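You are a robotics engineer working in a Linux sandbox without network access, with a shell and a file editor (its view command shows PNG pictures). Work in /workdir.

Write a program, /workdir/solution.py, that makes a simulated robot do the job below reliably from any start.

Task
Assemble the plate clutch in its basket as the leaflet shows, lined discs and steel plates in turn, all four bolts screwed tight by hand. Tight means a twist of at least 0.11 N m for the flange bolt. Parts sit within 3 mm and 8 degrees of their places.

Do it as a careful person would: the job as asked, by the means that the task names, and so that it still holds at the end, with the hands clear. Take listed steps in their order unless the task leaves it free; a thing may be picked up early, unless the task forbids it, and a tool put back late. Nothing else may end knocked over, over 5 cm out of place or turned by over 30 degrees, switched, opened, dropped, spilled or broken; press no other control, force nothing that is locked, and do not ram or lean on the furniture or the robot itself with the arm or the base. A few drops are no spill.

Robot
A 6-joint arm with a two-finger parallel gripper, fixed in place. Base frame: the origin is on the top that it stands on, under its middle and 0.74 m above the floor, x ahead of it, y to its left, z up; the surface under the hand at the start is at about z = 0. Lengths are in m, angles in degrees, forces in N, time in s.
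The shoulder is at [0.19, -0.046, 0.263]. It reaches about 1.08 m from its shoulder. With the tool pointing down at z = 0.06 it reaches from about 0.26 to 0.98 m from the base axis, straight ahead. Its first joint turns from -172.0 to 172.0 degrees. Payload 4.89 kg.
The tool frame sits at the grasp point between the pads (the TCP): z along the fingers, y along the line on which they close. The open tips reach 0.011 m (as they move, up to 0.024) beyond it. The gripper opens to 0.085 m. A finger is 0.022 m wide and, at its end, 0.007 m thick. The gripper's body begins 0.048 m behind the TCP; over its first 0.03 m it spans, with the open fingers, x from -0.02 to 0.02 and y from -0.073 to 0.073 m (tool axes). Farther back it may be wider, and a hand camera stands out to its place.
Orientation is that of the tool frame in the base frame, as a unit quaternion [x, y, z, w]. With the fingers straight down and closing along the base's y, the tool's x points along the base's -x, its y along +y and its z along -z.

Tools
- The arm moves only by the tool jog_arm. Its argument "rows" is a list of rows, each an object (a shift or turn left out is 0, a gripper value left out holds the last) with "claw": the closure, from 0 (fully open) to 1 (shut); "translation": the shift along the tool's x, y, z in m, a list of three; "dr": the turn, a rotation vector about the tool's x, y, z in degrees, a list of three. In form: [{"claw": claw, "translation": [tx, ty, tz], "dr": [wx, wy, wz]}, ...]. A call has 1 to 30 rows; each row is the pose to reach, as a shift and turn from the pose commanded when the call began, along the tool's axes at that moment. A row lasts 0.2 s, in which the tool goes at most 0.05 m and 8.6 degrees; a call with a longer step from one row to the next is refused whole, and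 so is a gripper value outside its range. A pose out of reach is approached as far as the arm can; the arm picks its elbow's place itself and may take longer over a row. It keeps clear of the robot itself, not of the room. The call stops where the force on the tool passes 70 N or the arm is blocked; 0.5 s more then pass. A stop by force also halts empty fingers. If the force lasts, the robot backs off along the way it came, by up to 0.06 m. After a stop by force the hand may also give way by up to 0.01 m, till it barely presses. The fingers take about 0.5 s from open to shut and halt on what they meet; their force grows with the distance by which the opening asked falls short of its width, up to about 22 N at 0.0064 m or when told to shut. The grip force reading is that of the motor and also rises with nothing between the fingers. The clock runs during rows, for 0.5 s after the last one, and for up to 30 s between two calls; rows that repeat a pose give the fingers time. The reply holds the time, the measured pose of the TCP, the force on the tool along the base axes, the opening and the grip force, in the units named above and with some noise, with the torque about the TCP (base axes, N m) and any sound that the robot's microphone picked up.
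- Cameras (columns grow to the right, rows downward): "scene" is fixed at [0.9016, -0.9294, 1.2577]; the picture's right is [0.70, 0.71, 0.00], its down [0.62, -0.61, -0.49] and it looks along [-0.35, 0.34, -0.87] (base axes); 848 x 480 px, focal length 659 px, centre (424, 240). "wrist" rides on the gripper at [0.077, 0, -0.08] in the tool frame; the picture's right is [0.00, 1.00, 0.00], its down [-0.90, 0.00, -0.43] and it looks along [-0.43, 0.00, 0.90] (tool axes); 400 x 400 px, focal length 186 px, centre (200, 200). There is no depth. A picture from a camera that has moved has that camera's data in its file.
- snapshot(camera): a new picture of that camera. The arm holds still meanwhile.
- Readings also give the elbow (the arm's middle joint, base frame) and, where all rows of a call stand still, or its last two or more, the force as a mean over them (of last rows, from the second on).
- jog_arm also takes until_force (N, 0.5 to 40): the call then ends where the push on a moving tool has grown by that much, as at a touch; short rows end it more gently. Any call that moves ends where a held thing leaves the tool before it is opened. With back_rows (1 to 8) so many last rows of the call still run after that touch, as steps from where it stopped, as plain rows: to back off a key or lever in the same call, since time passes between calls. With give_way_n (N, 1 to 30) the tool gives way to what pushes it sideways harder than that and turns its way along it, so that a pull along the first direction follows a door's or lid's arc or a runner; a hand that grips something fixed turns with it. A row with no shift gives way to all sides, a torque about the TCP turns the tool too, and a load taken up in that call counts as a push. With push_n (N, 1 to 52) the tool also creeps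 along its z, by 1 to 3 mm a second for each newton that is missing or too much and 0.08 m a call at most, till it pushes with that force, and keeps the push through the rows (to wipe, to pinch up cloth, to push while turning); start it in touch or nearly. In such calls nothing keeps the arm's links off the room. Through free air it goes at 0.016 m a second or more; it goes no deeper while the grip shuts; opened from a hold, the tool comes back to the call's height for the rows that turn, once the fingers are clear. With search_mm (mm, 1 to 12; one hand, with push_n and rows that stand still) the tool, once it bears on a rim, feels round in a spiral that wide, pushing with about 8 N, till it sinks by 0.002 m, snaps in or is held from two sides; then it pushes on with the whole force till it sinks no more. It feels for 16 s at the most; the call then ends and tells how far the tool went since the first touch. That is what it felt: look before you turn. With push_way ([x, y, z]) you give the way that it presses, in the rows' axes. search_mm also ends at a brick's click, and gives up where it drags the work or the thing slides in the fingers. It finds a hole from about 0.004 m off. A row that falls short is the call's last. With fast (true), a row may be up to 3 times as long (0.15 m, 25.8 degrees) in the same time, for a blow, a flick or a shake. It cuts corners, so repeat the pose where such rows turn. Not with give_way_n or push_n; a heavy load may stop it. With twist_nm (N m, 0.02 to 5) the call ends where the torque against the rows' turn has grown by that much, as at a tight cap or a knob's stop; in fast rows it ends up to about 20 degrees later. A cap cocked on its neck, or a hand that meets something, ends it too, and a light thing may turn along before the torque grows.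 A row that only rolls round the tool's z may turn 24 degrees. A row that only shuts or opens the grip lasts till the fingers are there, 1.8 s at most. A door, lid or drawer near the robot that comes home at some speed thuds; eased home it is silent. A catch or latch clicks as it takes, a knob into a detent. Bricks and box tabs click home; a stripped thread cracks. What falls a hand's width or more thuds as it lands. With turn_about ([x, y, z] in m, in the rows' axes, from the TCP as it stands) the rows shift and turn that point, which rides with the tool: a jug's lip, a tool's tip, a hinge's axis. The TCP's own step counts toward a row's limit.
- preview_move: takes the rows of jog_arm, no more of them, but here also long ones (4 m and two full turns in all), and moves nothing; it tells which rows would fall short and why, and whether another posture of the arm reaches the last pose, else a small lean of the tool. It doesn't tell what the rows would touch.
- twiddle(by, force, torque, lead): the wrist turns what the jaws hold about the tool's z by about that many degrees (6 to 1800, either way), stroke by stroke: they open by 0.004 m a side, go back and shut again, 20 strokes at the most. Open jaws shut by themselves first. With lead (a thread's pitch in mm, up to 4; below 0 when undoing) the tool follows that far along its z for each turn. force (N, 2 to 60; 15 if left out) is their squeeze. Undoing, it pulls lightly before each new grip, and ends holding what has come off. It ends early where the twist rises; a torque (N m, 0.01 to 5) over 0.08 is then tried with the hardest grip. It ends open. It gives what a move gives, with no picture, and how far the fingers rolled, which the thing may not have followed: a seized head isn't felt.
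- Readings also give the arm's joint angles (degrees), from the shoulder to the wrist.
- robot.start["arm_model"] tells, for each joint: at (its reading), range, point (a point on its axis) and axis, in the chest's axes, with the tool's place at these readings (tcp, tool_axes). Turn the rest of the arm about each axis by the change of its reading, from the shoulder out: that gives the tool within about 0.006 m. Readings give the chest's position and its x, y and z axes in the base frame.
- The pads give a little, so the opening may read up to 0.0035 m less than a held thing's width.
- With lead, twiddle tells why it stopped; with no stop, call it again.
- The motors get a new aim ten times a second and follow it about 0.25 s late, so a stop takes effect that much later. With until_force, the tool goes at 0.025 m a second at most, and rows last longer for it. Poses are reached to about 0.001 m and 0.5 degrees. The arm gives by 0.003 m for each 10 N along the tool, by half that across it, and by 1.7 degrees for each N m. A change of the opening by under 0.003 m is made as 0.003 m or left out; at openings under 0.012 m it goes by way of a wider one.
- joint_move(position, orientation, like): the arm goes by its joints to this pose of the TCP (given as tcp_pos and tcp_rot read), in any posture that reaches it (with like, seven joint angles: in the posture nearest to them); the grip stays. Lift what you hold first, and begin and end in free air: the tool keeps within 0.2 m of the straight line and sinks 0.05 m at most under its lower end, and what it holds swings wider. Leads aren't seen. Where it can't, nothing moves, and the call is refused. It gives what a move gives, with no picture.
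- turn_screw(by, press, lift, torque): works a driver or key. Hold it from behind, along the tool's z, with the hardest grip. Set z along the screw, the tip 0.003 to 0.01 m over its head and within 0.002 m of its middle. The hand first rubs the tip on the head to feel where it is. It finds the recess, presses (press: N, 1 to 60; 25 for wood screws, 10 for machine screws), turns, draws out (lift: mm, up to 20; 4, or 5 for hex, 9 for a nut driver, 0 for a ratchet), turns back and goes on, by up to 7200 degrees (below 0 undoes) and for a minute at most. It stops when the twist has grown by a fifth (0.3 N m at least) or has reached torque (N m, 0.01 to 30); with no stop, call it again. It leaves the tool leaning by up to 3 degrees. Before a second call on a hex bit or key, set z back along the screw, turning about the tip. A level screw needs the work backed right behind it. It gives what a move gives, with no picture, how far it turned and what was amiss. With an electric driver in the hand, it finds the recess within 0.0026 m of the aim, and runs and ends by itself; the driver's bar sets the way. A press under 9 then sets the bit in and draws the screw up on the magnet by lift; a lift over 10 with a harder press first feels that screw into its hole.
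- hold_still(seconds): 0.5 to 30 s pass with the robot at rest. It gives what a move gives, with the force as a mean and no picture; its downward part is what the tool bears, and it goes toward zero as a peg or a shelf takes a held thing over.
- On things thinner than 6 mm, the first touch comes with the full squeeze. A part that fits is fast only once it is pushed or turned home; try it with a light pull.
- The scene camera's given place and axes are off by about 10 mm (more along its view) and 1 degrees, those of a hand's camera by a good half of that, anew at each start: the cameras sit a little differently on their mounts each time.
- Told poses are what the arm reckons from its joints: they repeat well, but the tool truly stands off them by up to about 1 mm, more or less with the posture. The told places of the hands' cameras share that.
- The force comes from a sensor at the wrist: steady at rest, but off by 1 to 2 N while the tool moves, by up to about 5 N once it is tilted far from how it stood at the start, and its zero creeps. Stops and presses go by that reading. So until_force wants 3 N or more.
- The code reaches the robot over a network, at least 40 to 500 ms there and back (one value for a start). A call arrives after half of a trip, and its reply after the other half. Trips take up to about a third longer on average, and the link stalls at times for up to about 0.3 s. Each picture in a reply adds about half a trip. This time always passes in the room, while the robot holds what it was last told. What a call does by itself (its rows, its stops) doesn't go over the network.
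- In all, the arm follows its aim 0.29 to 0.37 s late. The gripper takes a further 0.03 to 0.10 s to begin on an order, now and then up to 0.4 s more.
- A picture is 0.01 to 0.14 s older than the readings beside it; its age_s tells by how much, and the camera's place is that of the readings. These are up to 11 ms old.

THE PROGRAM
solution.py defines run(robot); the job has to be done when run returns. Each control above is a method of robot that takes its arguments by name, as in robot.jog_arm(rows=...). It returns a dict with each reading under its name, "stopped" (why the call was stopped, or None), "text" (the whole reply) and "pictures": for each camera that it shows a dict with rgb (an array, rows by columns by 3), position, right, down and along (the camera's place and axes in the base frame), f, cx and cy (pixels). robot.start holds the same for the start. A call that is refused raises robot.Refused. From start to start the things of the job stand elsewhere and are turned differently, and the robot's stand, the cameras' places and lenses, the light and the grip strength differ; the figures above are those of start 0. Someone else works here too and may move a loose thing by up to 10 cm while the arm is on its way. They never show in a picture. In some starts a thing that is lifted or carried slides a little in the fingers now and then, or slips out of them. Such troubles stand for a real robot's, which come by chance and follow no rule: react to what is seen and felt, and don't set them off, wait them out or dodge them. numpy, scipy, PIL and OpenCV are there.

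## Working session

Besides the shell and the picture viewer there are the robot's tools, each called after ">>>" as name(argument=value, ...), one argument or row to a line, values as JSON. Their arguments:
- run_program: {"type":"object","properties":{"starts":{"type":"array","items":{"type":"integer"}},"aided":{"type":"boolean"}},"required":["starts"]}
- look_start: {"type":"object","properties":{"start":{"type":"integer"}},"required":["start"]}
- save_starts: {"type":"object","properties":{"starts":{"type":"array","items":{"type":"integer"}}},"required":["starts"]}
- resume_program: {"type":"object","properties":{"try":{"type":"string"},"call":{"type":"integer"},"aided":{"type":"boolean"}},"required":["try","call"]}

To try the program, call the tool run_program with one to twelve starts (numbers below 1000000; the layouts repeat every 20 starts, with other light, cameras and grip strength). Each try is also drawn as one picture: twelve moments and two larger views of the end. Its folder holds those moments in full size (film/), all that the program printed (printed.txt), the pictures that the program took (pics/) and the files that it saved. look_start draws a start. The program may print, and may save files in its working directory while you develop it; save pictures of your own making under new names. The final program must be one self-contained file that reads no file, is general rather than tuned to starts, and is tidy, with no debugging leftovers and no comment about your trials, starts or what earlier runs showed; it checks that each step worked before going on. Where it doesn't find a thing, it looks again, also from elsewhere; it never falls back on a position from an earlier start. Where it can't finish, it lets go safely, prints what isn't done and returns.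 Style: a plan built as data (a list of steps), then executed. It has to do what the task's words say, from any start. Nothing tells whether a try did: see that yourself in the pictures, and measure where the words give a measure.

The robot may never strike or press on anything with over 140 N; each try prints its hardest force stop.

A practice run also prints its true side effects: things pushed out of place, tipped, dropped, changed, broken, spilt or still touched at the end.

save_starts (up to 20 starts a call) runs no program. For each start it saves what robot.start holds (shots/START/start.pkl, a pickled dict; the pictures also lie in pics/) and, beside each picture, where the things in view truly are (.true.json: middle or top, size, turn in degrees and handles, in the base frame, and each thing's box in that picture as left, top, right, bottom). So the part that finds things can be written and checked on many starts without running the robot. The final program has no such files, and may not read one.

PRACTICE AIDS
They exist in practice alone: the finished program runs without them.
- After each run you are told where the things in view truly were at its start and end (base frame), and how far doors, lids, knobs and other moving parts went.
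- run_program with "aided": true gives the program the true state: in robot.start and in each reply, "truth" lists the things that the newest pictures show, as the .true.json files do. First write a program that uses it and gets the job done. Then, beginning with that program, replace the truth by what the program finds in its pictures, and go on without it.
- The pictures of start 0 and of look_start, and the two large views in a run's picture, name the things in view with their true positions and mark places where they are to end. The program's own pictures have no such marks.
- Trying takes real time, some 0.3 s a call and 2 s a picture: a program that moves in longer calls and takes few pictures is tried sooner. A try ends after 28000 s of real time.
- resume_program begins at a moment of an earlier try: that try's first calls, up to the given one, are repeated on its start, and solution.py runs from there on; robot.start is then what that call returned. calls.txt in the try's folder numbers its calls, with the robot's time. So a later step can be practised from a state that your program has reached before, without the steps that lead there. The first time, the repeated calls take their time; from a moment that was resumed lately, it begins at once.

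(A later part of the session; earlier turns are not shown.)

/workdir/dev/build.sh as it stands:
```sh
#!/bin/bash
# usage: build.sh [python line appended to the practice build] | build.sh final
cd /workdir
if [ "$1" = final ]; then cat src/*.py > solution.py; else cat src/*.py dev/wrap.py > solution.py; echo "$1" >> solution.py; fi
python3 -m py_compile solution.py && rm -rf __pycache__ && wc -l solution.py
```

```bash
cd /workdir && cat src/g_job.py
```

```text
# ---------------------------------------------------------------- handling

@dataclass(frozen=True)
class Seat:
    """The heights of a part's middle on the way into its place, and how it is pushed in."""
    meets: float            # where it can first run into something
    caught: float           # from where on it falls home by itself
    let_go: float
    push: float = 0.0       # N, with which to feel for the way in


SEATS = {WASHER: Seat(0.069, 0.067, 0.048, 5.0), CENTRE: Seat(0.089, 0.085, 0.068, 12.0),
         DISC: Seat(0.0835, 0.0818, 0.079), PLATE: Seat(0.083, 0.081, 0.078), COVER: Seat(0.103, 0.09, 0.072, 8.0),
         PUSH_PIECE: Seat(0.085, 0.081, 0.072, 6.0), SPRING: Seat(0.1035, 0.099, 0.085, 4.0),
         BOLT: Seat(0.1015, 0.0985, 0.094, 6.0)}
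PUSH_PIECE_ON_POST = Seat(0.106, 0.1025, 0.096, 6.0)
HOVER = 0.035               # how far over a grasp the last look is taken
OVER_BASKET = 0.122         # the height at which a part waits over its place


@dataclass(eq=False)
class Held:
    """The part in the fingers."""
    part: object
    frame: Frame            # in the tool's frame
    hold: Hold
    taken: Frame            # where the tool stood in taking it
    failures: int = 0


class Hand:
    """Finds parts, takes them and lowers them into place."""

    def __init__(self, robot):
        self.arm = Arm(robot)
        self.eyes = Eyes(self.arm)
        self.bench, self.held = None, None
        self.stale = True           # whether the bench may have changed since it was surveyed
        self.shunned = []           # the frames of grasps that came to nothing

    def survey(self):
        basket = self.bench.basket
        views = [self.eyes.look_down(placed([x, way * y, 0], basket), 0.19, basket[YAW], OPEN)
                 for x, way in ((0.03, 1), (0.2, -1)) for y in (-0.3, -0.1, 0.1, 0.3)]
        if self.bench.top is None:
            self.bench.map_table(views)
        self.bench.refresh(views)
        self.stale = False

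    def look_closely(self, point):
        """Measures the small parts round this point anew, from straight above and from one side."""
        basket, views = self.bench.basket, []
        aside = heading(basket[YAW] + 90.0)
        for spot in (point[:3] + 0.06 * np.sign((point - basket)[:3] @ aside) * aside, point[:3]):
            option = self.choose([Option(Frame.tool(spot * [1, 1, 0] - CAMERA_OFFSET * heading(side) + height * UP, side),
                                         (height - 0.13) / 0.03)
                                  for side in basket[YAW] + SIDES[::3] for height in (0.13, 0.16, 0.19)], (OPEN,))
            views.append(self.eyes.look(option.frame, OPEN) if option else self.eyes.look_down(spot, 0.19, basket[YAW]))
        self.bench.refresh(views, point, 0.03)

    def choose(self, options, widths=None, floor=0.0, without=None):
        """The least awkward of the options that leaves the hand room and that the arm reaches, or None."""
        def awkward(option):
            frame = option.frame
            shunned = sum(apart(frame.place, other.place) < 0.004 and frame.angle_to(other) < 12 for other in self.shunned)
            return option.awkward + 2 * shunned + (frame.tilt < 30) * abs(wrap(frame.side - self.bench.basket[YAW])) / 360

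        solids, ranked = self.bench.solids(floor, without), []
        if without is not None and self.bench.in_basket(without.pose) and isinstance(without.part, Flat):
            solids = self.bench.walls
        for cost, option in sorted(((awkward(option), option) for option in options), key=lambda pair: pair[0]):
            if sum(other <= cost for other, _ in ranked) >= 4:
                break
            if self.arm.may_reach(option.frame):
                room = clearance(option.frame, widths or (option.hold.before, option.hold.width), solids, floor)
                if room > 0.0003:
                    ranked.append((cost + 4 * max(0.0, 1 - room / 0.0035) ** 2, option))
        ranked.sort(key=lambda pair: pair[0])
        return next((option for _, option in ranked[:8] if self.arm.reaches(option.frame)), None)

    def candidates(self, part, count):
        """The `count` surest things of this kind: first one astray in the basket, then those that lie, then near ones."""
        things = sorted((thing for thing in self.bench.things if thing.part is part), key=lambda thing: -thing.sureness)
        return sorted(things[:count], key=lambda thing: (not self.bench.in_basket(thing.pose), thing.upright,
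                                                         apart(thing.pose, self.bench.basket)))

    def fetch(self, part, count):
        """Takes one of the `count` parts of this kind that are still loose, so that it can go straight to its place."""
        if self.held and self.held.failures > 1:
            self.lay_down()
        for _ in range(4):
            if self.held:
                return
            if self.stale or not self.candidates(part, count):
                self.survey()
            for thing in self.candidates(part, count)[:1]:
                if isinstance(part, Turned) and not (thing.upright or self.bench.in_basket(thing.pose)):
                    self.look_closely(thing.pose)
            things = self.candidates(part, count)
            for grasps, thing in product((fitting_grasps, shifting_grasps), things):
                floor = self.bench.floor(thing.pose)
                option = self.choose(grasps(thing, floor), floor=floor, without=thing)
                if option:
                    self.take(thing, option)
                    if grasps is shifting_grasps:
                        self.lay_down()
                    break
            else:
                self.stale = True
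                raise Trouble(f'no {part.name} is within reach' if things else f'no {part.name} is to be seen')
        if not self.held:
            raise Trouble(f'the {part.name} cannot be laid where it is easy to take')

    def take(self, thing, option):
        arm, part, hold, pose, frame = self.arm, thing.part, option.hold, thing.pose, option.frame
        arm.travel(frame.shifted(HOVER * UP), hold.before)
        self.stale = True
        if not self.bench.in_basket(pose):
            pose = self.bench.confirm(thing, self.eyes.snap())
            if pose is None:
                raise Trouble(f'the {part.name} is not where it was seen')
            frame = Frame.of(pose) * Frame.of(thing.pose).inv() * frame
        self.bench.things.remove(thing)
        self.shunned.append(frame)
        if arm.lower(frame, 0.005, 4.0) and arm.tool.place[Z] > frame.place[Z] + 0.0012:
            raise Trouble(f'the fingers met something on the way to the {part.name}')
        arm.grip(*hold.stages)
        if hold.spread:
            arm.spread(hold.spread)
        self.held = Held(part, in_hand(part, pose, arm.tool), hold, arm.tool)
        self.check_hold()
        arm.rise()
        self.check_hold()
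        self.shunned.pop()
        self.stale = False

    def check_hold(self):
        held = self.held
        if not held.hold.held[0] <= self.arm.width <= held.hold.held[1]:
            self.abandon()
            raise Trouble(f'the fingers do not hold the {held.part.name}')

    def abandon(self):
        """Ends a doubtful hold. Unless the fingers are shut on nothing, they let go where they took the part."""
        arm, held = self.arm, self.held
        self.held, self.stale = None, True
        if arm.width > 0.003 and np.linalg.norm(arm.tool.place - held.taken.place) > 0.005:
            arm.travel(held.taken.shifted(HOVER * UP))
            arm.lower(held.taken, 0.005, 3.0)
        arm.let_go(held.hold.after)

    def measure_held(self):
        """Measures how a flat part sits in the fingers, which hide what shows the turn of the centre."""
        held, tool, view = self.held, self.arm.tool, self.eyes.snap()
        part, turning = held.part, () if held.part is CENTRE else held.part.turning
        guesses = [tool * Frame(held.frame.place, Rot.from_euler('y', swing, degrees=True) * held.frame.axes)
                   for swing in (0, 3.5, -3.5)]
        pose = max((scan(part, guess.pose, [view], 0.003, 0.001, part.turns(4.5 * len(turning), 1.5),
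                         np.arange(-0.004, 0.0091, 0.001)) for guess in guesses), key=lambda found: found[1])[0]
        level = fit(part, pose * [1, 1, 1, 1, 0, 0], [view], (X, Y, Z) + turning)
        pose = plainer(part, level, fit(part, pose, [view], (X, Y, Z, PITCH, ROLL) + turning), [view])
        if score(part, pose, [view])[0] > 0.4:
            held.frame = tool.inv() * Frame.of(pose)
        elif part in (DISC, PLATE):
            self.abandon()
            raise Trouble(f'the {part.name} is not to be seen on the fingers')

    def carrying(self, poses):
        """The options of holding the part at these poses. A level hand comes best from the side away from the arm."""
        for pose, awkward in poses:
            frame = Frame.of(pose) * self.held.frame.inv()
            wrist = bearing(frame.axes.apply(-UP))
            yield Option(frame, awkward + (frame.tilt > 30) * abs(wrap(wrist - bearing(frame.place - COLUMN))) / 60,
                         self.held.hold, np.array(pose))

    def release(self):
        hold, self.held = self.held.hold, None
        self.arm.let_go(hold.after)
        self.arm.rise(0.145)

    def lay_down(self):
        """Lays the held part where there is room all round it: a ring on free blocks, anything else on the board."""
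        arm, bench, held = self.arm, self.bench, self.held
        part, lay = held.part, held.taken * held.frame
        axis, poses = lay.axes.apply(UP), []
        if part in (DISC, PLATE):
            for spot in placed([[*stand, STAND_TOP + part.height / 2] for stand in STANDS], bench.basket):
                if all(apart(spot, thing.pose) > 0.08 for thing in bench.things) and apart(spot, COLUMN) > 0.3:
                    poses += [([*spot, lay.pose[YAW] + turn, 0, 0], apart(spot, lay.place) / 0.3) for turn in SIDES]
        else:
            flat = isinstance(part, Flat)
            rest = BOARD_TOP + 0.0005 + (part.height / 2 if flat else part.drop(np.degrees(np.arccos(np.clip(axis[Z], -1, 1)))))
            spots = placed(box(np.arange(0.02, 0.2, 0.02), np.arange(-0.36, 0.37, 0.02), (rest,)), bench.basket)
            rooms = beside(spots, bench.solids(BOARD_TOP)).min(axis=1) - (part.radius if flat else 0.0)
            facing = bearing(axis) if abs(axis[Z]) < 0.9 else held.taken.side
            for (spot, room), turn in product(zip(spots, rooms), (0, 45, -45, 90, -90)):
                if room > 0.005 and apart(spot, COLUMN) > 0.33:
                    poses.append((Frame(spot, lay.axes).turned(bench.basket[YAW] + turn - facing).pose,
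                                  max(0.0, 0.04 - room) / 0.005 + apart(spot, lay.place) / 0.3 + abs(turn) / 90))
        option = self.choose(self.carrying(poses), (held.hold.width, held.hold.after), BOARD_TOP)
        if option is None:
            raise Trouble(f'there is no room to lay the {part.name} down')
        arm.travel(option.frame.shifted(0.02 * UP))
        self.check_hold()
        arm.lower(option.frame.shifted(-0.001 * UP), 0.002, 3.0)
        self.release()
        if isinstance(part, Turned):
            self.look_closely(option.pose)
        else:
            view = self.eyes.look_down(option.pose, 0.15, bench.basket[YAW], OPEN)
            bench.refresh([view], option.pose, 0.03)

    def insert(self, spots, yaws, seat):
        """Lowers the held part into the best of these spots and lets go. Returns its pose at that moment."""
        arm, held = self.arm, self.held
        part, flat = held.part, isinstance(held.part, Flat)
        heights = (OVER_BASKET,) if flat else np.linspace(seat.let_go, seat.caught - 0.0015, 4)
        option = self.choose(self.carrying(([*spot[:2], z, yaw, 0, 0], (z - heights[0]) / 0.006 + 0.1 * rank)
                                           for rank, spot in enumerate(spots) for z in heights for yaw in yaws),
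                             (held.hold.width, held.hold.after), 0.082 if flat else 0.0)
        held.failures += 1 if option else 2
        if option is None:
            raise Trouble(f'the hand has no room to put the {part.name} in')

        def tool_at(z):
            return Frame.of([*option.pose[:2], z, *option.pose[YAW:]]) * held.frame.inv()

        def height():
            return (arm.tool * held.frame).place[Z]

        arm.travel(tool_at(OVER_BASKET))
        self.check_hold()
        if flat:
            self.measure_held()
        lowest, caught = seat.let_go if flat else option.pose[Z], seat.caught
        if part in (DISC, PLATE):
            lowest = max(lowest, CENTRE_RIM + 0.002 + fingertip(arm.width) - tool_at(0.0).place[Z])
            caught = max(caught, lowest + 0.0015)
        stopped = (arm.lower(tool_at(max(seat.meets + 0.003, lowest)), 0.005, 3.0)
                   or arm.lower(tool_at(lowest), 0.0013, 3.5))
        if stopped and seat.push and height() > (lowest + 0.003 if flat else caught):
            arm.press(seat.push, search_mm=3)
        self.check_hold()
        if height() > caught:
            raise Trouble(f'the {part.name} did not go in')
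        pose = np.array([*option.pose[:2], height(), *option.pose[YAW:]])
        self.release()
        return pose

    def recover(self, trouble=None):
        """Gets the hand out into free air after trouble."""
        if isinstance(trouble, Slip):
            self.held, self.stale = None, True
        self.arm.rise()
        if self.held:
            self.check_hold()


# ---------------------------------------------------------------- the clutch

THREAD_PITCH = 0.001
TIGHT = 0.11                # N m
HEAD_HIGH, HEAD_LOW = 0.0995, 0.093     # where the fingertips take a bolt that is just put in, and one that is home


class Job(Hand):
    """The steps of the plan. Each has an action and a check."""

    def __init__(self, robot):
        super().__init__(robot)
        self.centre = None          # the pose of the splined centre in the basket
        self.sprung, self.bolted, self.started = set(), set(), None     # posts, by their bearings

    def post(self, angle):
        return placed(POST_CIRCLE * heading(angle), self.centre)

    def nearest_post(self, pose):
        return min(POST_BEARINGS, key=lambda angle: apart(self.post(angle), pose))

    def look_in(self):
        """A picture straight down into the basket."""
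        self.bench.things = [thing for thing in self.bench.things if not self.bench.in_basket(thing.pose)]
        return self.eyes.look_down(self.bench.basket, 0.125, self.bench.basket[YAW], 0.05)

    def find_bench(self, step):
        self.bench = Bench(self.eyes.find_basket())

    def bench_is_known(self, step):
        return self.bench is not None

    def turn_of(self, part):
        """The yaw at which a flat part meshes: with the centre's splines and posts, or with the basket's."""
        return (self.centre if part in (PLATE, COVER) else self.bench.basket)[YAW]

    def fit_flat(self, step):
        part = step.part
        astray = [thing for thing in self.bench.things if thing.part is part and self.bench.in_basket(thing.pose)]
        if astray and part in (DISC, PLATE):
            return self.coax(astray[0])
        self.fetch(part, step.loose)
        yaws = SIDES if part is WASHER else self.turn_of(part) + np.arange(0, 360, part.period)
        self.insert([self.centre if part is COVER else self.bench.basket], yaws, SEATS[part])

    def coax(self, ring):
        """Wiggles a ring that hangs on the splines or in the slots, with the fingertips on its face."""
        arm, basket = self.arm, self.bench.basket
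        top = ring.pose[Z] + ring.part.height / 2
        frame = tips_at([*basket[:2], top], basket[YAW], 0.0, OPEN)
        arm.travel(frame.at_height(0.115), OPEN)
        arm.lower(frame.shifted(-0.003 * UP), 0.0015, 3.0)
        turn = wrap(self.turn_of(ring.part) - ring.pose[YAW], ring.part.period)
        arm.jog([arm.row(arm.aim.turned(share * turn + wiggle)) for share, wiggle
                 in ((0.3, 0), (0.6, 0), (1, 0), (1, 3), (1, 6), (1, 2), (1, -2), (1, -6), (1, -3), (1, 0))], push_n=3)
        arm.rise(0.145)

    def flat_is_home(self, step):
        """One that is seen higher up in the basket is noted as astray."""
        part, view = step.part, self.look_in()
        home = np.array([*self.bench.basket[:2], step.height, self.turn_of(part), 0, 0])

        def seen(model, heights, free):
            pose = scan(model, home, [view], 0.003, 0.001, model.turns(9, 1.5), heights)[0]
            pose = fit(model, pose, [view], free + model.turning, (2.0, 1.5))
            red, green, _ = np.median(sample(view.rgb, view.project(placed(arc(0.053, 0.0)[:, :3], pose))), axis=0)
            wrong_colour = part in (DISC, PLATE) and (red > 1.09 * green) != (part is DISC)
            return None if wrong_colour or score(model, pose, [view])[0] < 0.45 else pose

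        pose = seen(PLATE_EDGE if part is PLATE else part, (-0.001, 0.0, 0.001), (X, Y, Z))
        if pose is None or pose[Z] > step.height + 0.003:
            pose = seen(part, np.arange(0.004, 0.036, 0.002), (X, Y, Z, PITCH, ROLL))
            if pose is not None:
                self.bench.things.append(Thing(part, pose))
            return False
        if part is CENTRE:
            self.centre = np.array([*pose[:2], step.height, pose[YAW], 0, 0])
        if part is COVER:
            self.bench.fix(Thing(COVER, home))
        self.measure_posts(view)
        return True

    def measure_posts(self, view):
        free = [angle for angle in POST_BEARINGS if angle not in self.bolted]
        if self.centre is not None and free:
            ends = Flat('posts', np.vstack([around(1, POST_END, phase=angle) for angle in free]), 360.0, 0.0, 0.0, 0.0)
            pose = scan(ends, self.centre, [view], 0.001, 0.0005, (-2, -1, 0, 1, 2))[0]
            pose = fit(ends, pose, [view], (X, Y, YAW), (1.5, 1.0))
            if score(ends, pose, [view])[0] > 0.5:
                self.centre = pose

    def fit_push_piece(self, step):
        """One that was taken lying is first stood in a post, to be taken again from above."""
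        self.fetch(PUSH_PIECE, 1)
        if self.held.frame.tilt > 45:
            pose = self.insert([self.post(angle) for angle in POST_BEARINGS], SIDES, PUSH_PIECE_ON_POST)
            self.bench.things.append(Thing(PUSH_PIECE, pose))
            self.fetch(PUSH_PIECE, 1)
        self.insert([self.bench.basket], SIDES, SEATS[PUSH_PIECE])

    def push_piece_is_home(self, step):
        view = self.look_in()
        home = np.array([*self.bench.basket[:2], step.height, 0, 0, 0])
        pose = fit(PUSH_PIECE_END, scan(PUSH_PIECE_END, home, [view], 0.002, 0.0005)[0], [view], (X, Y), (1.5,))
        self.measure_posts(view)
        if score(PUSH_PIECE_END, pose, [view])[0] < 0.6:
            return False
        self.bench.fix(Thing(PUSH_PIECE, home))
        return True

    def fit_spring(self, step):
        self.fetch(SPRING, step.loose)
        self.insert([self.post(angle) for angle in POST_BEARINGS if angle not in self.sprung], SIDES, SEATS[SPRING])

    def spring_is_home(self, step):
        view = self.look_in()
        self.measure_posts(view)
        for angle in set(POST_BEARINGS) - self.sprung:
            poses = [np.array([*self.post(angle)[:2], step.height + rise, 0, 0, 0]) for rise in (0.0, 0.016, 0.027)]
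            patch = Patch(view, poses[1], 'blue', 0)
            likes = [likeness(SPRING, pose, [patch], 0.0775) for pose in poses]
            if max(likes) > 0.4 and np.argmax(likes) == 0:
                self.sprung.add(angle)
                self.bench.fix(Thing(SPRING, poses[0]))
            elif max(likes) > 0.4:
                self.bench.things.append(Thing(SPRING, poses[np.argmax(likes)]))
        return len(self.sprung) > 4 - step.loose

    def fit_bolt(self, step):
        if self.started is None:
            self.fetch(BOLT, step.loose)
            spots = [self.post(angle) for angle in POST_BEARINGS if angle not in self.bolted]
            self.started = self.nearest_post(self.insert(spots, SIDES, SEATS[BOLT]))
        self.screw(self.post(self.started))
        self.bench.fix(Thing(BOLT, np.array([*self.post(self.started)[:2], step.height, 0, 0, 0])))
        self.bolted.add(self.started)
        self.started = None

    def bolt_is_tight(self, step):
        if self.started is None:
            self.measure_posts(self.look_in())
        return len(self.bolted) > 4 - step.loose

    def screw(self, post):
        """Turns the bolt in this post home, stroke by stroke, and tightens it."""
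        arm, hold = self.arm, HOLDS[BOLT]

        def rolls(frame, to, step=ROW_ROLL):
            angles = np.linspace(0, to - arm.wrist, 2 + int(abs(to - arm.wrist) / step))[1:]
            return [dict(translation=arm.row(frame)['translation'], dr=[0, 0, float(angle)]) for angle in angles]

        def wind_back(tips, to):
            frame = Frame(np.array([*post[:2], tips + fingertip(hold.width)]), arm.aim.axes)
            rows = rolls(frame, to)
            arm.jog([dict(translation=rows[0]['translation'], claw=claw(hold.after))] * 2 + rows + [dict(rows[-1], claw=1.0)])
            if not hold.held[0] < arm.width < 0.0195:
                self.started, self.stale = None, True
                arm.grip(hold.after)
                raise Trouble('the bolt is not in its post')

        tips = HEAD_HIGH
        frame = tips_at([*post[:2], tips], self.bench.basket[YAW], 0.0, hold.width)
        arm.travel(frame.shifted(0.015 * UP), hold.before, 0.145)
        if arm.lower(frame, 0.002, 4.0):
            raise Trouble('the fingers met the head of the bolt')
        for _ in range(12):
            wind_back(tips, -WRIST_LIMIT)
            if arm.jog(rolls(arm.aim, WRIST_LIMIT), push_n=2, twist_nm=0.1):
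                wind_back(tips, -100.0)
                if self.tighten():
                    arm.grip(hold.after)
                    return arm.rise(0.145)
            tips = max(HEAD_LOW, tips - 1.15 * THREAD_PITCH)
        arm.grip(hold.after)
        raise Trouble('the bolt does not get tight')

    def tighten(self):
        """Twists on till the head's corners force the jaws apart. Returns whether that took enough torque."""
        arm = self.arm
        arm.jog([dict(dr=[0, 0, 6.0 * k]) for k in range(1, 16)])
        twists, widths = [], []
        for _ in range(12):
            arm.jog([dict(dr=[0, 0, 5.0])])
            twists.append(arm.reading['wrist_torque'][Z])
            widths.append(arm.width)
        arm.grip(HOLDS[BOLT].after)
        idle = np.mean([arm.jog([dict(dr=[0, 0, 0])]) or arm.reading['wrist_torque'][Z] for _ in range(3)])
        return np.ptp(widths) > 0.001 and np.sort(twists)[-3:].mean() - idle > TIGHT

    def stand_clear(self):
        """Puts down whatever is still held and takes the hand up out of the way."""
        self.recover()
        if self.held:
            self.lay_down()
        self.arm.rise(0.3)
```

```bash
cd /workdir && cat dev/wrap.py dev/lib.py dev/t5.py dev/t3.py dev/t6.py dev/lg.sh; ls runs
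```

```text
import pickle as _pk, time as _tm, traceback as _tb
_LOG = open('log.txt', 'w', buffering=1)
_print = print
def log(*a): _print(*a, file=_LOG)
def print(*a): log('PRINT', *a); _print(*a)
np.set_printoptions(suppress=True, linewidth=250, precision=1)
_NM={'centre washer':WASHER,'splined centre':CENTRE,'lined disc':DISC,'toothed steel plate':PLATE,'spring cover':COVER,'push piece':PUSH_PIECE,'blue spring':SPRING,'flange bolt':BOLT}
def _p(pose): return None if pose is None else np.array(pose,float) * [1000, 1000, 1000, 1, 1, 1]
class Spy:
    truth = None
    def __init__(s, robot):
        s.robot = robot; s.start = robot.start; s.Refused = robot.Refused; s.n = 0; s.last = robot.start
    def __getattr__(s, name):
        def call(**kw):
            s.n += 1
            r = getattr(s.robot, name)(**kw)
            if name == 'snapshot':
                pic = dict(r['pictures'][kw['camera']]); Spy.truth = r.get('truth')
                pic.update({k: s.last[k] for k in ('tcp_pos', 'tcp_rot', 'width')}, truth=r.get('truth'))
                _pk.dump(pic, open(f'p{s.n:03d}.pkl', 'wb')); log(s.n, 'SNAP')
            elif name == 'preview_move': log(s.n, 'preview', r['text'][:110].replace('\n', ' '))
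            else:
                s.last = r
                std = ('time','tcp_pos','tcp_rot','ft_force','wrist_torque','width','grasp_force','joint angles','elbow','joints allow','chest','mean force')
                extra = [l[:70] for l in r['text'].split('\n') if not l.startswith(std)]
                f = Frame(np.array(r['tcp_pos']), Rot.from_quat(r['tcp_rot']))
                log(s.n, 't%.0f' % r['time'], len(kw.get('rows', [])), *[f'{k[:5]}={v}' for k, v in kw.items() if k not in ('rows', 'push_way')], (f.place * 1000).round(1), 's%.0f l%.0f' % (wrap(f.side), f.tilt), 'j%.0f' % r['joint angles'][-1], 'F', r['ft_force'], 'Tz', r['wrist_torque'][2], 'w%.1f' % (r['width'] * 1000), 'g%.0f' % r['grasp_force'], *extra)
            return r
        return call
def _err(part, pose):
    ts = [t for t in Spy.truth or [] if _NM.get(t['name']) is part]
    if not ts or pose is None: return ''
    t = min(ts, key=lambda t: np.linalg.norm(t['centre'] - pose[:3]))
    return f"err {(pose[:3] - t['centre']) * 1000} yaw {wrap(pose[YAW] - t['yaw'], getattr(part, 'period', 360)):.1f} tilt {t['tilt']}"
def _hook(cls, name, before=None, after=None):
    old = getattr(cls, name)
    def new(self, *a, **k):
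        if before: before(self, *a, **k)
        r = old(self, *a, **k)
        if after: after(self, r, *a, **k)
        return r
    setattr(cls, name, new)
def _things(b): return ' | '.join(f'{t.part.name[:6]} {_p(t.pose)[:5].round().astype(int).tolist()} {t.sureness:.2f}' for t in b.things)
_hook(Eyes, 'find_basket', after=lambda s, r: log('# CAL', s.mount * 1000, _p(r)))
_hook(Hand, 'survey', lambda s: log('# survey'), lambda s, r: log('# things', _things(s.bench)))
_hook(Hand, 'look_closely', lambda s, p: log('# closely', p[:3] * 1000), lambda s, r, p: log('# near', [(t.part.name, _p(t.pose), round(t.sureness, 2), _err(t.part, t.pose)) for t in s.bench.things if apart(t.pose, p) < 0.04]))
_hook(Hand, 'take', lambda s, t, o: log('# take', t.part.name, _p(t.pose), 'awk %.1f' % o.awkward, 'side %.0f tilt %.0f' % (wrap(o.frame.side), o.frame.tilt), 'room %.1f' % (1000 * clearance(o.frame, (o.hold.before,), s.bench.solids(s.bench.floor(t.pose), t), 0))))
_hook(Bench, 'confirm', after=lambda s, r, t, v: log('# confirm', _p(r), _err(t.part, r)))
_hook(Hand, 'measure_held', lambda s: setattr(s, '_was', (s.arm.tool * s.held.frame).pose), lambda s, r: log('# held', _p((s.arm.tool * s.held.frame).pose - s._was), _err(s.held.part, (s.arm.tool * s.held.frame).pose)))
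def _peek(s):
    if s.held and isinstance(s.held.part, Turned) and getattr(s, '_peek', False):
        s._peek = False; s.eyes.snap(); pose = (s.arm.tool * s.held.frame).pose
        log('# small held', _p(pose), _err(s.held.part, pose))
_hook(Hand, 'check_hold', after=lambda s, r: _peek(s))
_hook(Hand, 'insert', lambda s, *a: setattr(s, '_peek', Spy.truth is not None))
_hook(Hand, 'abandon', lambda s: log('# abandon'))
_hook(Job, 'coax', lambda s, r: log('# coax'))
_hook(Hand, 'lay_down', lambda s: log('# lay down'))
_hook(Hand, 'insert', lambda s, *a: log('# insert', s.held.part.name, _p(s.held.frame.pose)), lambda s, r, *a: log('# inserted', _p(r)))
_hook(Job, 'measure_posts', after=lambda s, r, v: log('# centre', _p(s.centre), _err(CENTRE, s.centre)))
_hook(Job, 'tighten', after=lambda s, r: log('# tight', r))
_perform, _run = perform, run
def perform(job, step, troubles):
    log('#### STEP', step.name, job.arm.robot.n)
    _save(job, step)
    check = step.check
    def checked(job, step):
        r = check(job, step)
        log('# check', r, [(t['centre'], t['tilt']) for t in Spy.truth or [] if _NM.get(t['name']) is step.part and job.bench.in_basket(t['centre'])], [_p(t.pose) for t in job.bench.things if job.bench.in_basket(t.pose)] if job.bench else '')
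        return r
    return _perform(job, Step(step.name, step.action, checked, step.part, step.height, step.loose), troubles)
_PARTS = [WASHER, CENTRE, DISC, PLATE, COVER, PUSH_PIECE, SPRING, BOLT]
def _save(job, step):
    b = job.bench
    if b is None: return
    _pk.dump(dict(step=step.name, call=job.arm.robot.n, mount=job.eyes.mount, white=job.eyes.white, basket=b.basket, top=b.top, walls=b.walls, fittings=b.fittings,
                  things=[(_PARTS.index(t.part), t.pose, t.sureness) for t in b.things], stale=job.stale, centre=job.centre, sprung=job.sprung, bolted=job.bolted),
             open(f'state{[s.name for s in PLAN].index(step.name):02d}.pkl', 'wb'))
def _load(job, f):
    d = _pk.load(open(f, 'rb')); b = job.bench = Bench(d['basket']); job.eyes.mount, job.eyes.white = d['mount'], d['white']
    b.top, b.walls, b.fittings = d['top'], d['walls'], d['fittings']; b.things = [Thing(_PARTS[k], p, s) for k, p, s in d['things']]
    job.stale, job.centre, job.sprung, job.bolted = d['stale'], d['centre'], d['sprung'], d['bolted']
    return [s.name for s in PLAN].index(d['step'])
RESUME, UNTIL = None, 99
def run(robot):
    global PLAN
    try:
        robot = Spy(robot)
        job, troubles = Job(robot), (Trouble, robot.Refused)
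        first = _load(job, RESUME) if RESUME else 0
        left = list(PLAN)[first:UNTIL]
        while left and perform(job, left[0], troubles): left.pop(0)
        try: job.stand_clear()
        except troubles as t: print('standing clear', t)
        print('LEFT', [s.name for s in left][:1], 'time', job.arm.reading['time'])
    except Exception:
        log(_tb.format_exc()); print('CRASH', _tb.format_exc()[-300:])
import sys,glob,pickle,json,os
sys.path.insert(0,'/workdir/dev')
from mont import mont
for _f in sorted(glob.glob('/workdir/src/[a-y]_*.py')): exec(compile(open(_f).read(),_f,'exec'))
def L(f): return pickle.load(open(f,'rb'))
def V(f,mount=(0,)*6,white=(1,1,1)):
    c=L(f) if isinstance(f,str) else f
    hand=(Frame(np.array(c['tcp_pos']),Rot.from_quat(c['tcp_rot'])),c['width']) if c.get('tcp_pos') is not None and c['rgb'].shape[1]==400 else None
    return View(c,hand,mount,white)
def draw(v,items,scale=3,crop=None,mask=False):
    im=cv2.resize(np.asarray(v.picture['rgb'])[:,:,::-1].copy(),None,fx=scale,fy=scale,interpolation=cv2.INTER_CUBIC)
    if mask:
        m=cv2.resize(v.clear,None,fx=scale,fy=scale); cs,_=cv2.findContours((m>0.5).astype(np.uint8),cv2.RETR_LIST,1); cv2.drawContours(im,cs,-1,(0,255,255),1)
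    allp=[]
    for part,pose in items:
        px=v.project(placed(part.edges[:,:3] if isinstance(part,Flat) else part.rims.reshape(-1,3),np.array(pose,float))); allp.append(px)
        for p in px:
            if abs(p).max()<2000: cv2.circle(im,tuple(np.rint(((p+0.5)*scale-0.5)*16).astype(int)),14,(0,0,255),-1,cv2.LINE_AA,4)
    if crop:
        c=(np.vstack(allp).min(0)+np.vstack(allp).max(0))/2*scale; im=cv2.getRectSubPix(im,(crop,crop),(float(round(c[0]))-.5,float(round(c[1]))-.5))
    return im
def truth(s): return json.load(open(f'/workdir/shots/{s%20}/pics/000_scene.true.json'))['things']
np.set_printoptions(suppress=True,linewidth=200,precision=4)
RUNS=sorted(glob.glob('/workdir/runs/02[01]_start1??'))
def RV(d,n,I=None):
    I=I or L(d+'/info.pkl'); return V(d+f'/p{n:03d}.pkl',I['mount'],I['white'])
def survey_views(d):
    I=L(d+'/info.pkl'); ns=[int(f[-7:-4]) for f in sorted(glob.glob(d+'/p[0-9]*.pkl'))]
    return I,[RV(d,n,I) for n in ns if I['n0']<n<=I['n1']]
from lib import *
import time
class FakeRobot:
    def __init__(s,b):
        f=Frame.tool([b[0],b[1],0.165],0); j1=bearing(f.place-COLUMN)-np.degrees(np.arcsin(0.133/apart(f.place,COLUMN)))
        s.start=dict(tcp_pos=f.place,tcp_rot=f.axes.as_quat(),width=0.05); s.start['joint angles']=[0]*6+[wrap(j1+180)]
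    def preview_move(s,rows): return dict(text='')
for d in [RUNS[int(a)] for a in sys.argv[1:]]:
    I,vs=survey_views(d); j=Job(FakeRobot(I['basket'])); b=j.bench=Bench(I['basket']); b.map_table(vs); b.refresh(vs); j.centre=b.basket+[0,0,0.068,0,0,0]
    out=[]; T0=time.time()
    b.things=[t for t in b.things if t.part is BOLT]
    for t in b.things:
        fl=b.floor(t.pose)
        for g in (fitting_grasps,shifting_grasps):
            o=j.choose(g(t,fl),floor=fl,without=t)
            if o: break
        if o is None: out.append(f'{t.part.name} NONE {t.pose}'); continue
        room=clearance(o.frame,(o.hold.before,o.hold.width),b.solids(fl,t),fl)*1000
        s=f'{(Frame.of(b.basket).inv().apply(t.pose[:3])*1000).round()} y{t.pose[3]:.0f}{"" if t.upright else " lying"}{" SHIFT" if g is shifting_grasps else ""} s{wrap(o.frame.side):.0f} l{o.frame.tilt:.0f} a{o.awkward:.1f} r{room:.1f}'
        if isinstance(t.part,Turned) and not t.upright and g is fitting_grasps:
            j.held=Held(t.part,in_hand(t.part,t.pose,o.frame),o.hold,o.frame); seat=SEATS[t.part]; hs=np.linspace(seat.let_go,seat.caught-0.0015,4)
            p=j.choose(j.carrying(([*j.post(a)[:2],z,y,0,0],(z-hs[0])/0.006) for a in POST_BEARINGS for z in hs for y in SIDES),(o.hold.width,o.hold.after))
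            s+=' -> '+(f'post{j.nearest_post(p.pose):.0f} z{p.pose[Z]:.4f} s{wrap(p.frame.side):.0f} l{p.frame.tilt:.0f} r{1000*clearance(p.frame,(o.hold.after,),b.solids(),0):.1f}' if p else 'NONE')
        if not t.upright: out.append(s)
    print(d[-3:],'%.0fs'%(time.time()-T0),*out,sep=' | ')
from lib import *
import time
NM={'centre washer':WASHER,'splined centre':CENTRE,'lined disc':DISC,'toothed steel plate':PLATE,'spring cover':COVER,'push piece':PUSH_PIECE,'blue spring':SPRING,'flange bolt':BOLT}
def alltruth(d,nmax):
    T=[]
    for f in sorted(glob.glob(d+'/p[0-9]*.pkl')):
        if int(f[-7:-4])<=nmax:
            T+=[t for t in L(f)['truth'] if t['name'] in NM and all(apart(t['centre'],u['centre'])>0.004 for u in T)]
    return T
def report(b,T):
    out=[]; err=[]; socks=placed(SOCKETS[BOLT],b.basket); lo={}
    for th in b.things:
        u=min(T,key=lambda u:apart(u['centre'],th.pose)); e=(th.pose[:3]-u['centre'])*1000
        if np.linalg.norm(e)>10:
            if not(th.part is BOLT and th.upright and min(np.linalg.norm(socks-th.pose[:3],axis=1))<0.003): out.append(f'EXTRA {th.part.name} {(Frame.of(b.basket).inv().apply(th.pose[:3])*1000).round()} {th.pose[3:5].round()} {th.sureness:.2f}')
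        elif NM[u['name']] is not th.part or abs(th.pose[PITCH]-u['tilt'])>10 or abs(e).max()>2: out.append(f'BAD {u["name"]} t{u["tilt"]} as {th.part.name} {e.round(1)} {th.pose[3:5].round()}')
        else: err.append(e); k=th.part.name[:3]; lo[k]=min(lo.get(k,1),round(th.sureness,2))
    out+=[f'MISS {u["name"]} {u["centre"]}' for u in T if all(apart(u['centre'],th.pose)>0.01 for th in b.things)]
    return [len(b.things),np.std(err,0).round(1),' '.join(f'{k}{v}' for k,v in sorted(lo.items())),*out]
if __name__=='__main__':
  for d in [RUNS[int(a)] for a in sys.argv[1:]] or RUNS:
    I,vs=survey_views(d); b=Bench(I['basket']); t=time.time(); b.map_table(vs); cv2.imwrite(f'v/top{d[-3:]}.png',b.top[100:330]*255); b.refresh(vs); t=time.time()-t
    print(d[-3:],'t %.0f'%t,*report(b,alltruth(d,I['n1'])),sep=' | ')
import sys; sys.path.insert(0,'dev')
from lib import *
import time
NM={'centre washer':WASHER,'splined centre':CENTRE,'lined disc':DISC,'toothed steel plate':PLATE,'spring cover':COVER}
class A: pass
for d in sys.argv[1:]:
    ls=open(d+'/log.txt').read().split('\n'); S=L(d+'/state01.pkl'); out=[]
    for i,l in enumerate(ls):
        if l.startswith('# insert ') and l[9:14] in ('lined','steel','centr','splin'):
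            n=next(int(x.split()[0]) for x in ls[i:] if x.endswith('SNAP')); c=L(d+f'/p{n:03d}.pkl'); v=V(c,S['mount'],S['white'])
            fr=np.array(l[l.index('[')+1:-1].split(),float)*[.001,.001,.001,1,1,1]
            t=max([t for t in c['truth'] if t['name'] in NM],key=lambda t:t['centre'][2]); part=NM[t['name']]
            h=Hand.__new__(Hand); h.arm=A(); h.arm.tool=v.hand[0]; h.eyes=A(); h.eyes.snap=lambda:v; h.abandon=lambda:None
            h.held=Held(part,Frame.of(fr),None,None); t0=time.time()
            try: h.measure_held()
            except Trouble: out.append('LOST'); continue
            f=h.arm.tool*h.held.frame
            out.append(f"{part.name[:3]} {((f.place-t['centre'])*1000).round(1).tolist()} t{f.tilt:.0f}/{t['tilt']} y{wrap(f.pose[YAW]-t['yaw'],part.period):.0f}")
    print(d[-3:],' | '.join(out),round(time.time()-t0,1))
#!/bin/bash
# lg.sh run step-name-pattern [lines] : log from that step on
grep -A${3:-40} -m1 "$2" /workdir/runs/$1/log.txt | grep -v 'preview every\|SNAP' | sed 's/stopped in row [0-9]*: the force on the tool changed.*/TOUCH/; s/  */ /g' | cut -c1-${4:-170}
002_start0
003_start0
004_start0
005_start0
006_start0
007_start0
008_start10
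008_start14
008_start16
008_start6
010_start0
011_start0
012_start0
013_start0
014_start0
015_start0
016_start0
018_start117
019_start117
020_start117
021_start100
021_start101
021_start102
021_start103
021_start108
021_start110
021_start112
021_start116
021_start119
022_start100
023_start100
023_start102
023_start103
023_start108
023_start116
023_start117
024_start102
024_start103
024_start116
024_start117
025_start103
025_start116
025_start117
026_start100
026_start101
026_start103
026_start110
026_start116
026_start117
```

```bash
cd /workdir && dev/build.sh "UNTIL = 99" && (time python3 dev/t3.py) 2>&1 | cut -c1-260 & cd /workdir; sleep 2; python3 dev/t6.py runs/026_start* 2>&1 | cut -c1-520; wait
```

```text
1792 solution.py
100 cen [0.1, -0.5, -1.0] t0/1 y-72 | spl [-0.2, -0.3, -0.7] t0/0 y1 | lin [0.4, 0.1, 0.3] t3/4 y0 | ste [0.2, -0.8, -0.9] t0/0 y0 | lin [0.0, -0.5, -0.1] t3/3 y0 | ste [0.9, 0.2, -0.2] t0/0 y0 | lin [0.7, -0.8, -0.5] t0/1 y0 | ste [0.1, -0.7, -0.2] t0/0 y1 | lin [0.1, -0.7, -0.1] t3/4 y1 0.5
101 cen [1.0, -0.2, 1.7] t0/0 y-99 | spl [-0.7, 0.5, -0.4] t0/0 y0 | lin [-0.4, -0.2, -1.2] t0/2 y-0 | ste [0.1, 0.6, 0.5] t0/0 y-0 | lin [0.2, -0.0, 0.4] t3/4 y-0 | ste [-0.4, -0.3, 0.4] t0/0 y-0 | lin [0.0, -0.0, 0.3] t3/4 y-0 | ste [-0.3, 0.4, 0.4] t0/0 y-0 | lin [0.3, 0.0, 0.5] t3/3 y-0 0.4
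103 cen [-1.8, -0.9, -0.1] t0/0 y-70 | spl [-1.4, -0.4, -0.2] t0/0 y-0 | lin [-1.1, 0.6, -0.9] t0/1 y0 | ste [-0.8, -0.5, 0.4] t0/0 y-0 | lin [-0.8, -1.0, 0.7] t0/0 y-0 | ste [-0.8, 0.2, 0.2] t0/0 y-1 | lin [-0.9, -0.5, -0.0] t1/1 y-0 | ste [-1.1, 0.0, 0.6] t0/0 y-0 | lin [-0.9, -0.1, -0.5] t0/0 y0 0.5
110 cen [0.2, 0.0, 1.2] t0/0 y-85 | spl [-0.6, -0.7, -0.2] t0/0 y-0 | lin [-0.1, -0.5, 0.3] t0/1 y0 | ste [-0.5, -0.8, -0.1] t0/0 y-0 | lin [0.1, -0.2, 0.3] t1/1 y-0 | ste [0.0, 0.1, 0.6] t0/0 y-0 | lin [-0.5, -0.1, 0.1] t4/4 y-0 | ste [-0.0, -0.7, 0.4] t0/0 y-0 | lin [0.6, 0.1, 0.3] t3/4 y-0 0.3
116 cen [-0.9, -0.4, -1.2] t0/1 y-90 | spl [0.1, -0.5, -0.3] t0/0 y0 | lin [0.4, 0.2, -0.3] t3/3 y0 | ste [-0.4, -0.3, -0.2] t0/0 y1 | lin [-0.1, -0.8, 0.6] t3/3 y0 | ste [0.0, -0.9, 0.4] t0/0 y0 | lin [-0.1, -0.2, -1.2] t2/3 y1 | ste [-0.2, -0.4, -0.3] t0/0 y0 | lin [-0.2, -0.2, -0.2] t2/4 y1 0.6
117  0.6
117 | t 14 | 19 | [0.3 0.4 0.2] | cen0.93 fla0.87 lin0.71 pus0.62 spl0.77 spr0.65 ste0.68
100 | t 11 | 19 | [0.5 0.4 0.2] | cen0.93 fla0.74 lin0.59 pus0.74 spl0.72 spr0.62 ste0.66
101 | t 9 | 19 | [0.4 0.4 0.3] | cen0.93 fla0.76 lin0.67 pus0.67 spl0.79 spr0.64 ste0.68 | EXTRA flange bolt [-86. 122.  21.] [261. 106.] 0.79
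102 | t 16 | 19 | [0.3 0.3 0.2] | cen0.93 fla0.75 lin0.71 pus0.62 spl0.77 spr0.63 ste0.74 | EXTRA flange bolt [102.  37.  22.] [173. 104.] 0.70
103 | t 11 | 19 | [0.6 0.6 0.3] | cen0.92 fla0.71 lin0.68 pus0.62 spl0.69 spr0.65 ste0.67 | EXTRA flange bolt [-132.  129.    7.] [43. 67.] 0.78
108 | t 12 | 19 | [0.4 0.5 0.2] | cen0.94 lin0.65 pus0.74 spl0.79 spr0.59 ste0.69 | EXTRA flange bolt [-20. 136.  22.] [287. 102.] 0.76 | BAD flange bolt t100 as flange bolt [-1.   2.1 -0.5] [ 75. 102.] | EXTRA flange bolt [-86. 113.  22.] [273. 103.] 0.74
110 | t 12 | 19 | [0.3 0.3 0.2] | cen0.93 fla0.74 lin0.7 pus0.7 spl0.74 spr0.75 ste0.71 | EXTRA flange bolt [  3. 142.  21.] [215. 105.] 0.80 | EXTRA flange bolt [-85. 124.  22.] [ 62. 105.] 0.77
112 | t 14 | 19 | [0.4 0.3 0.2] | cen0.93 fla0.75 lin0.69 pus0.71 spl0.79 spr0.65 ste0.71
116 | t 13 | 20 | [0.3 0.3 0.3] | cen0.93 fla0.75 lin0.72 pus0.69 spl0.78 spr0.65 ste0.71 | EXTRA flange bolt [-118.  169.   13.] [  0. 180.] 0.61 | EXTRA push piece [ 68. 517.  10.] [297.  59.] 0.68
119 | t 14 | 19 | [0.5 0.3 0.2] | cen0.92 fla0.67 lin0.7 pus0.69 spl0.76 spr0.62 ste0.68

real	2m6.834s
user	2m9.739s
sys	0m2.307s
```

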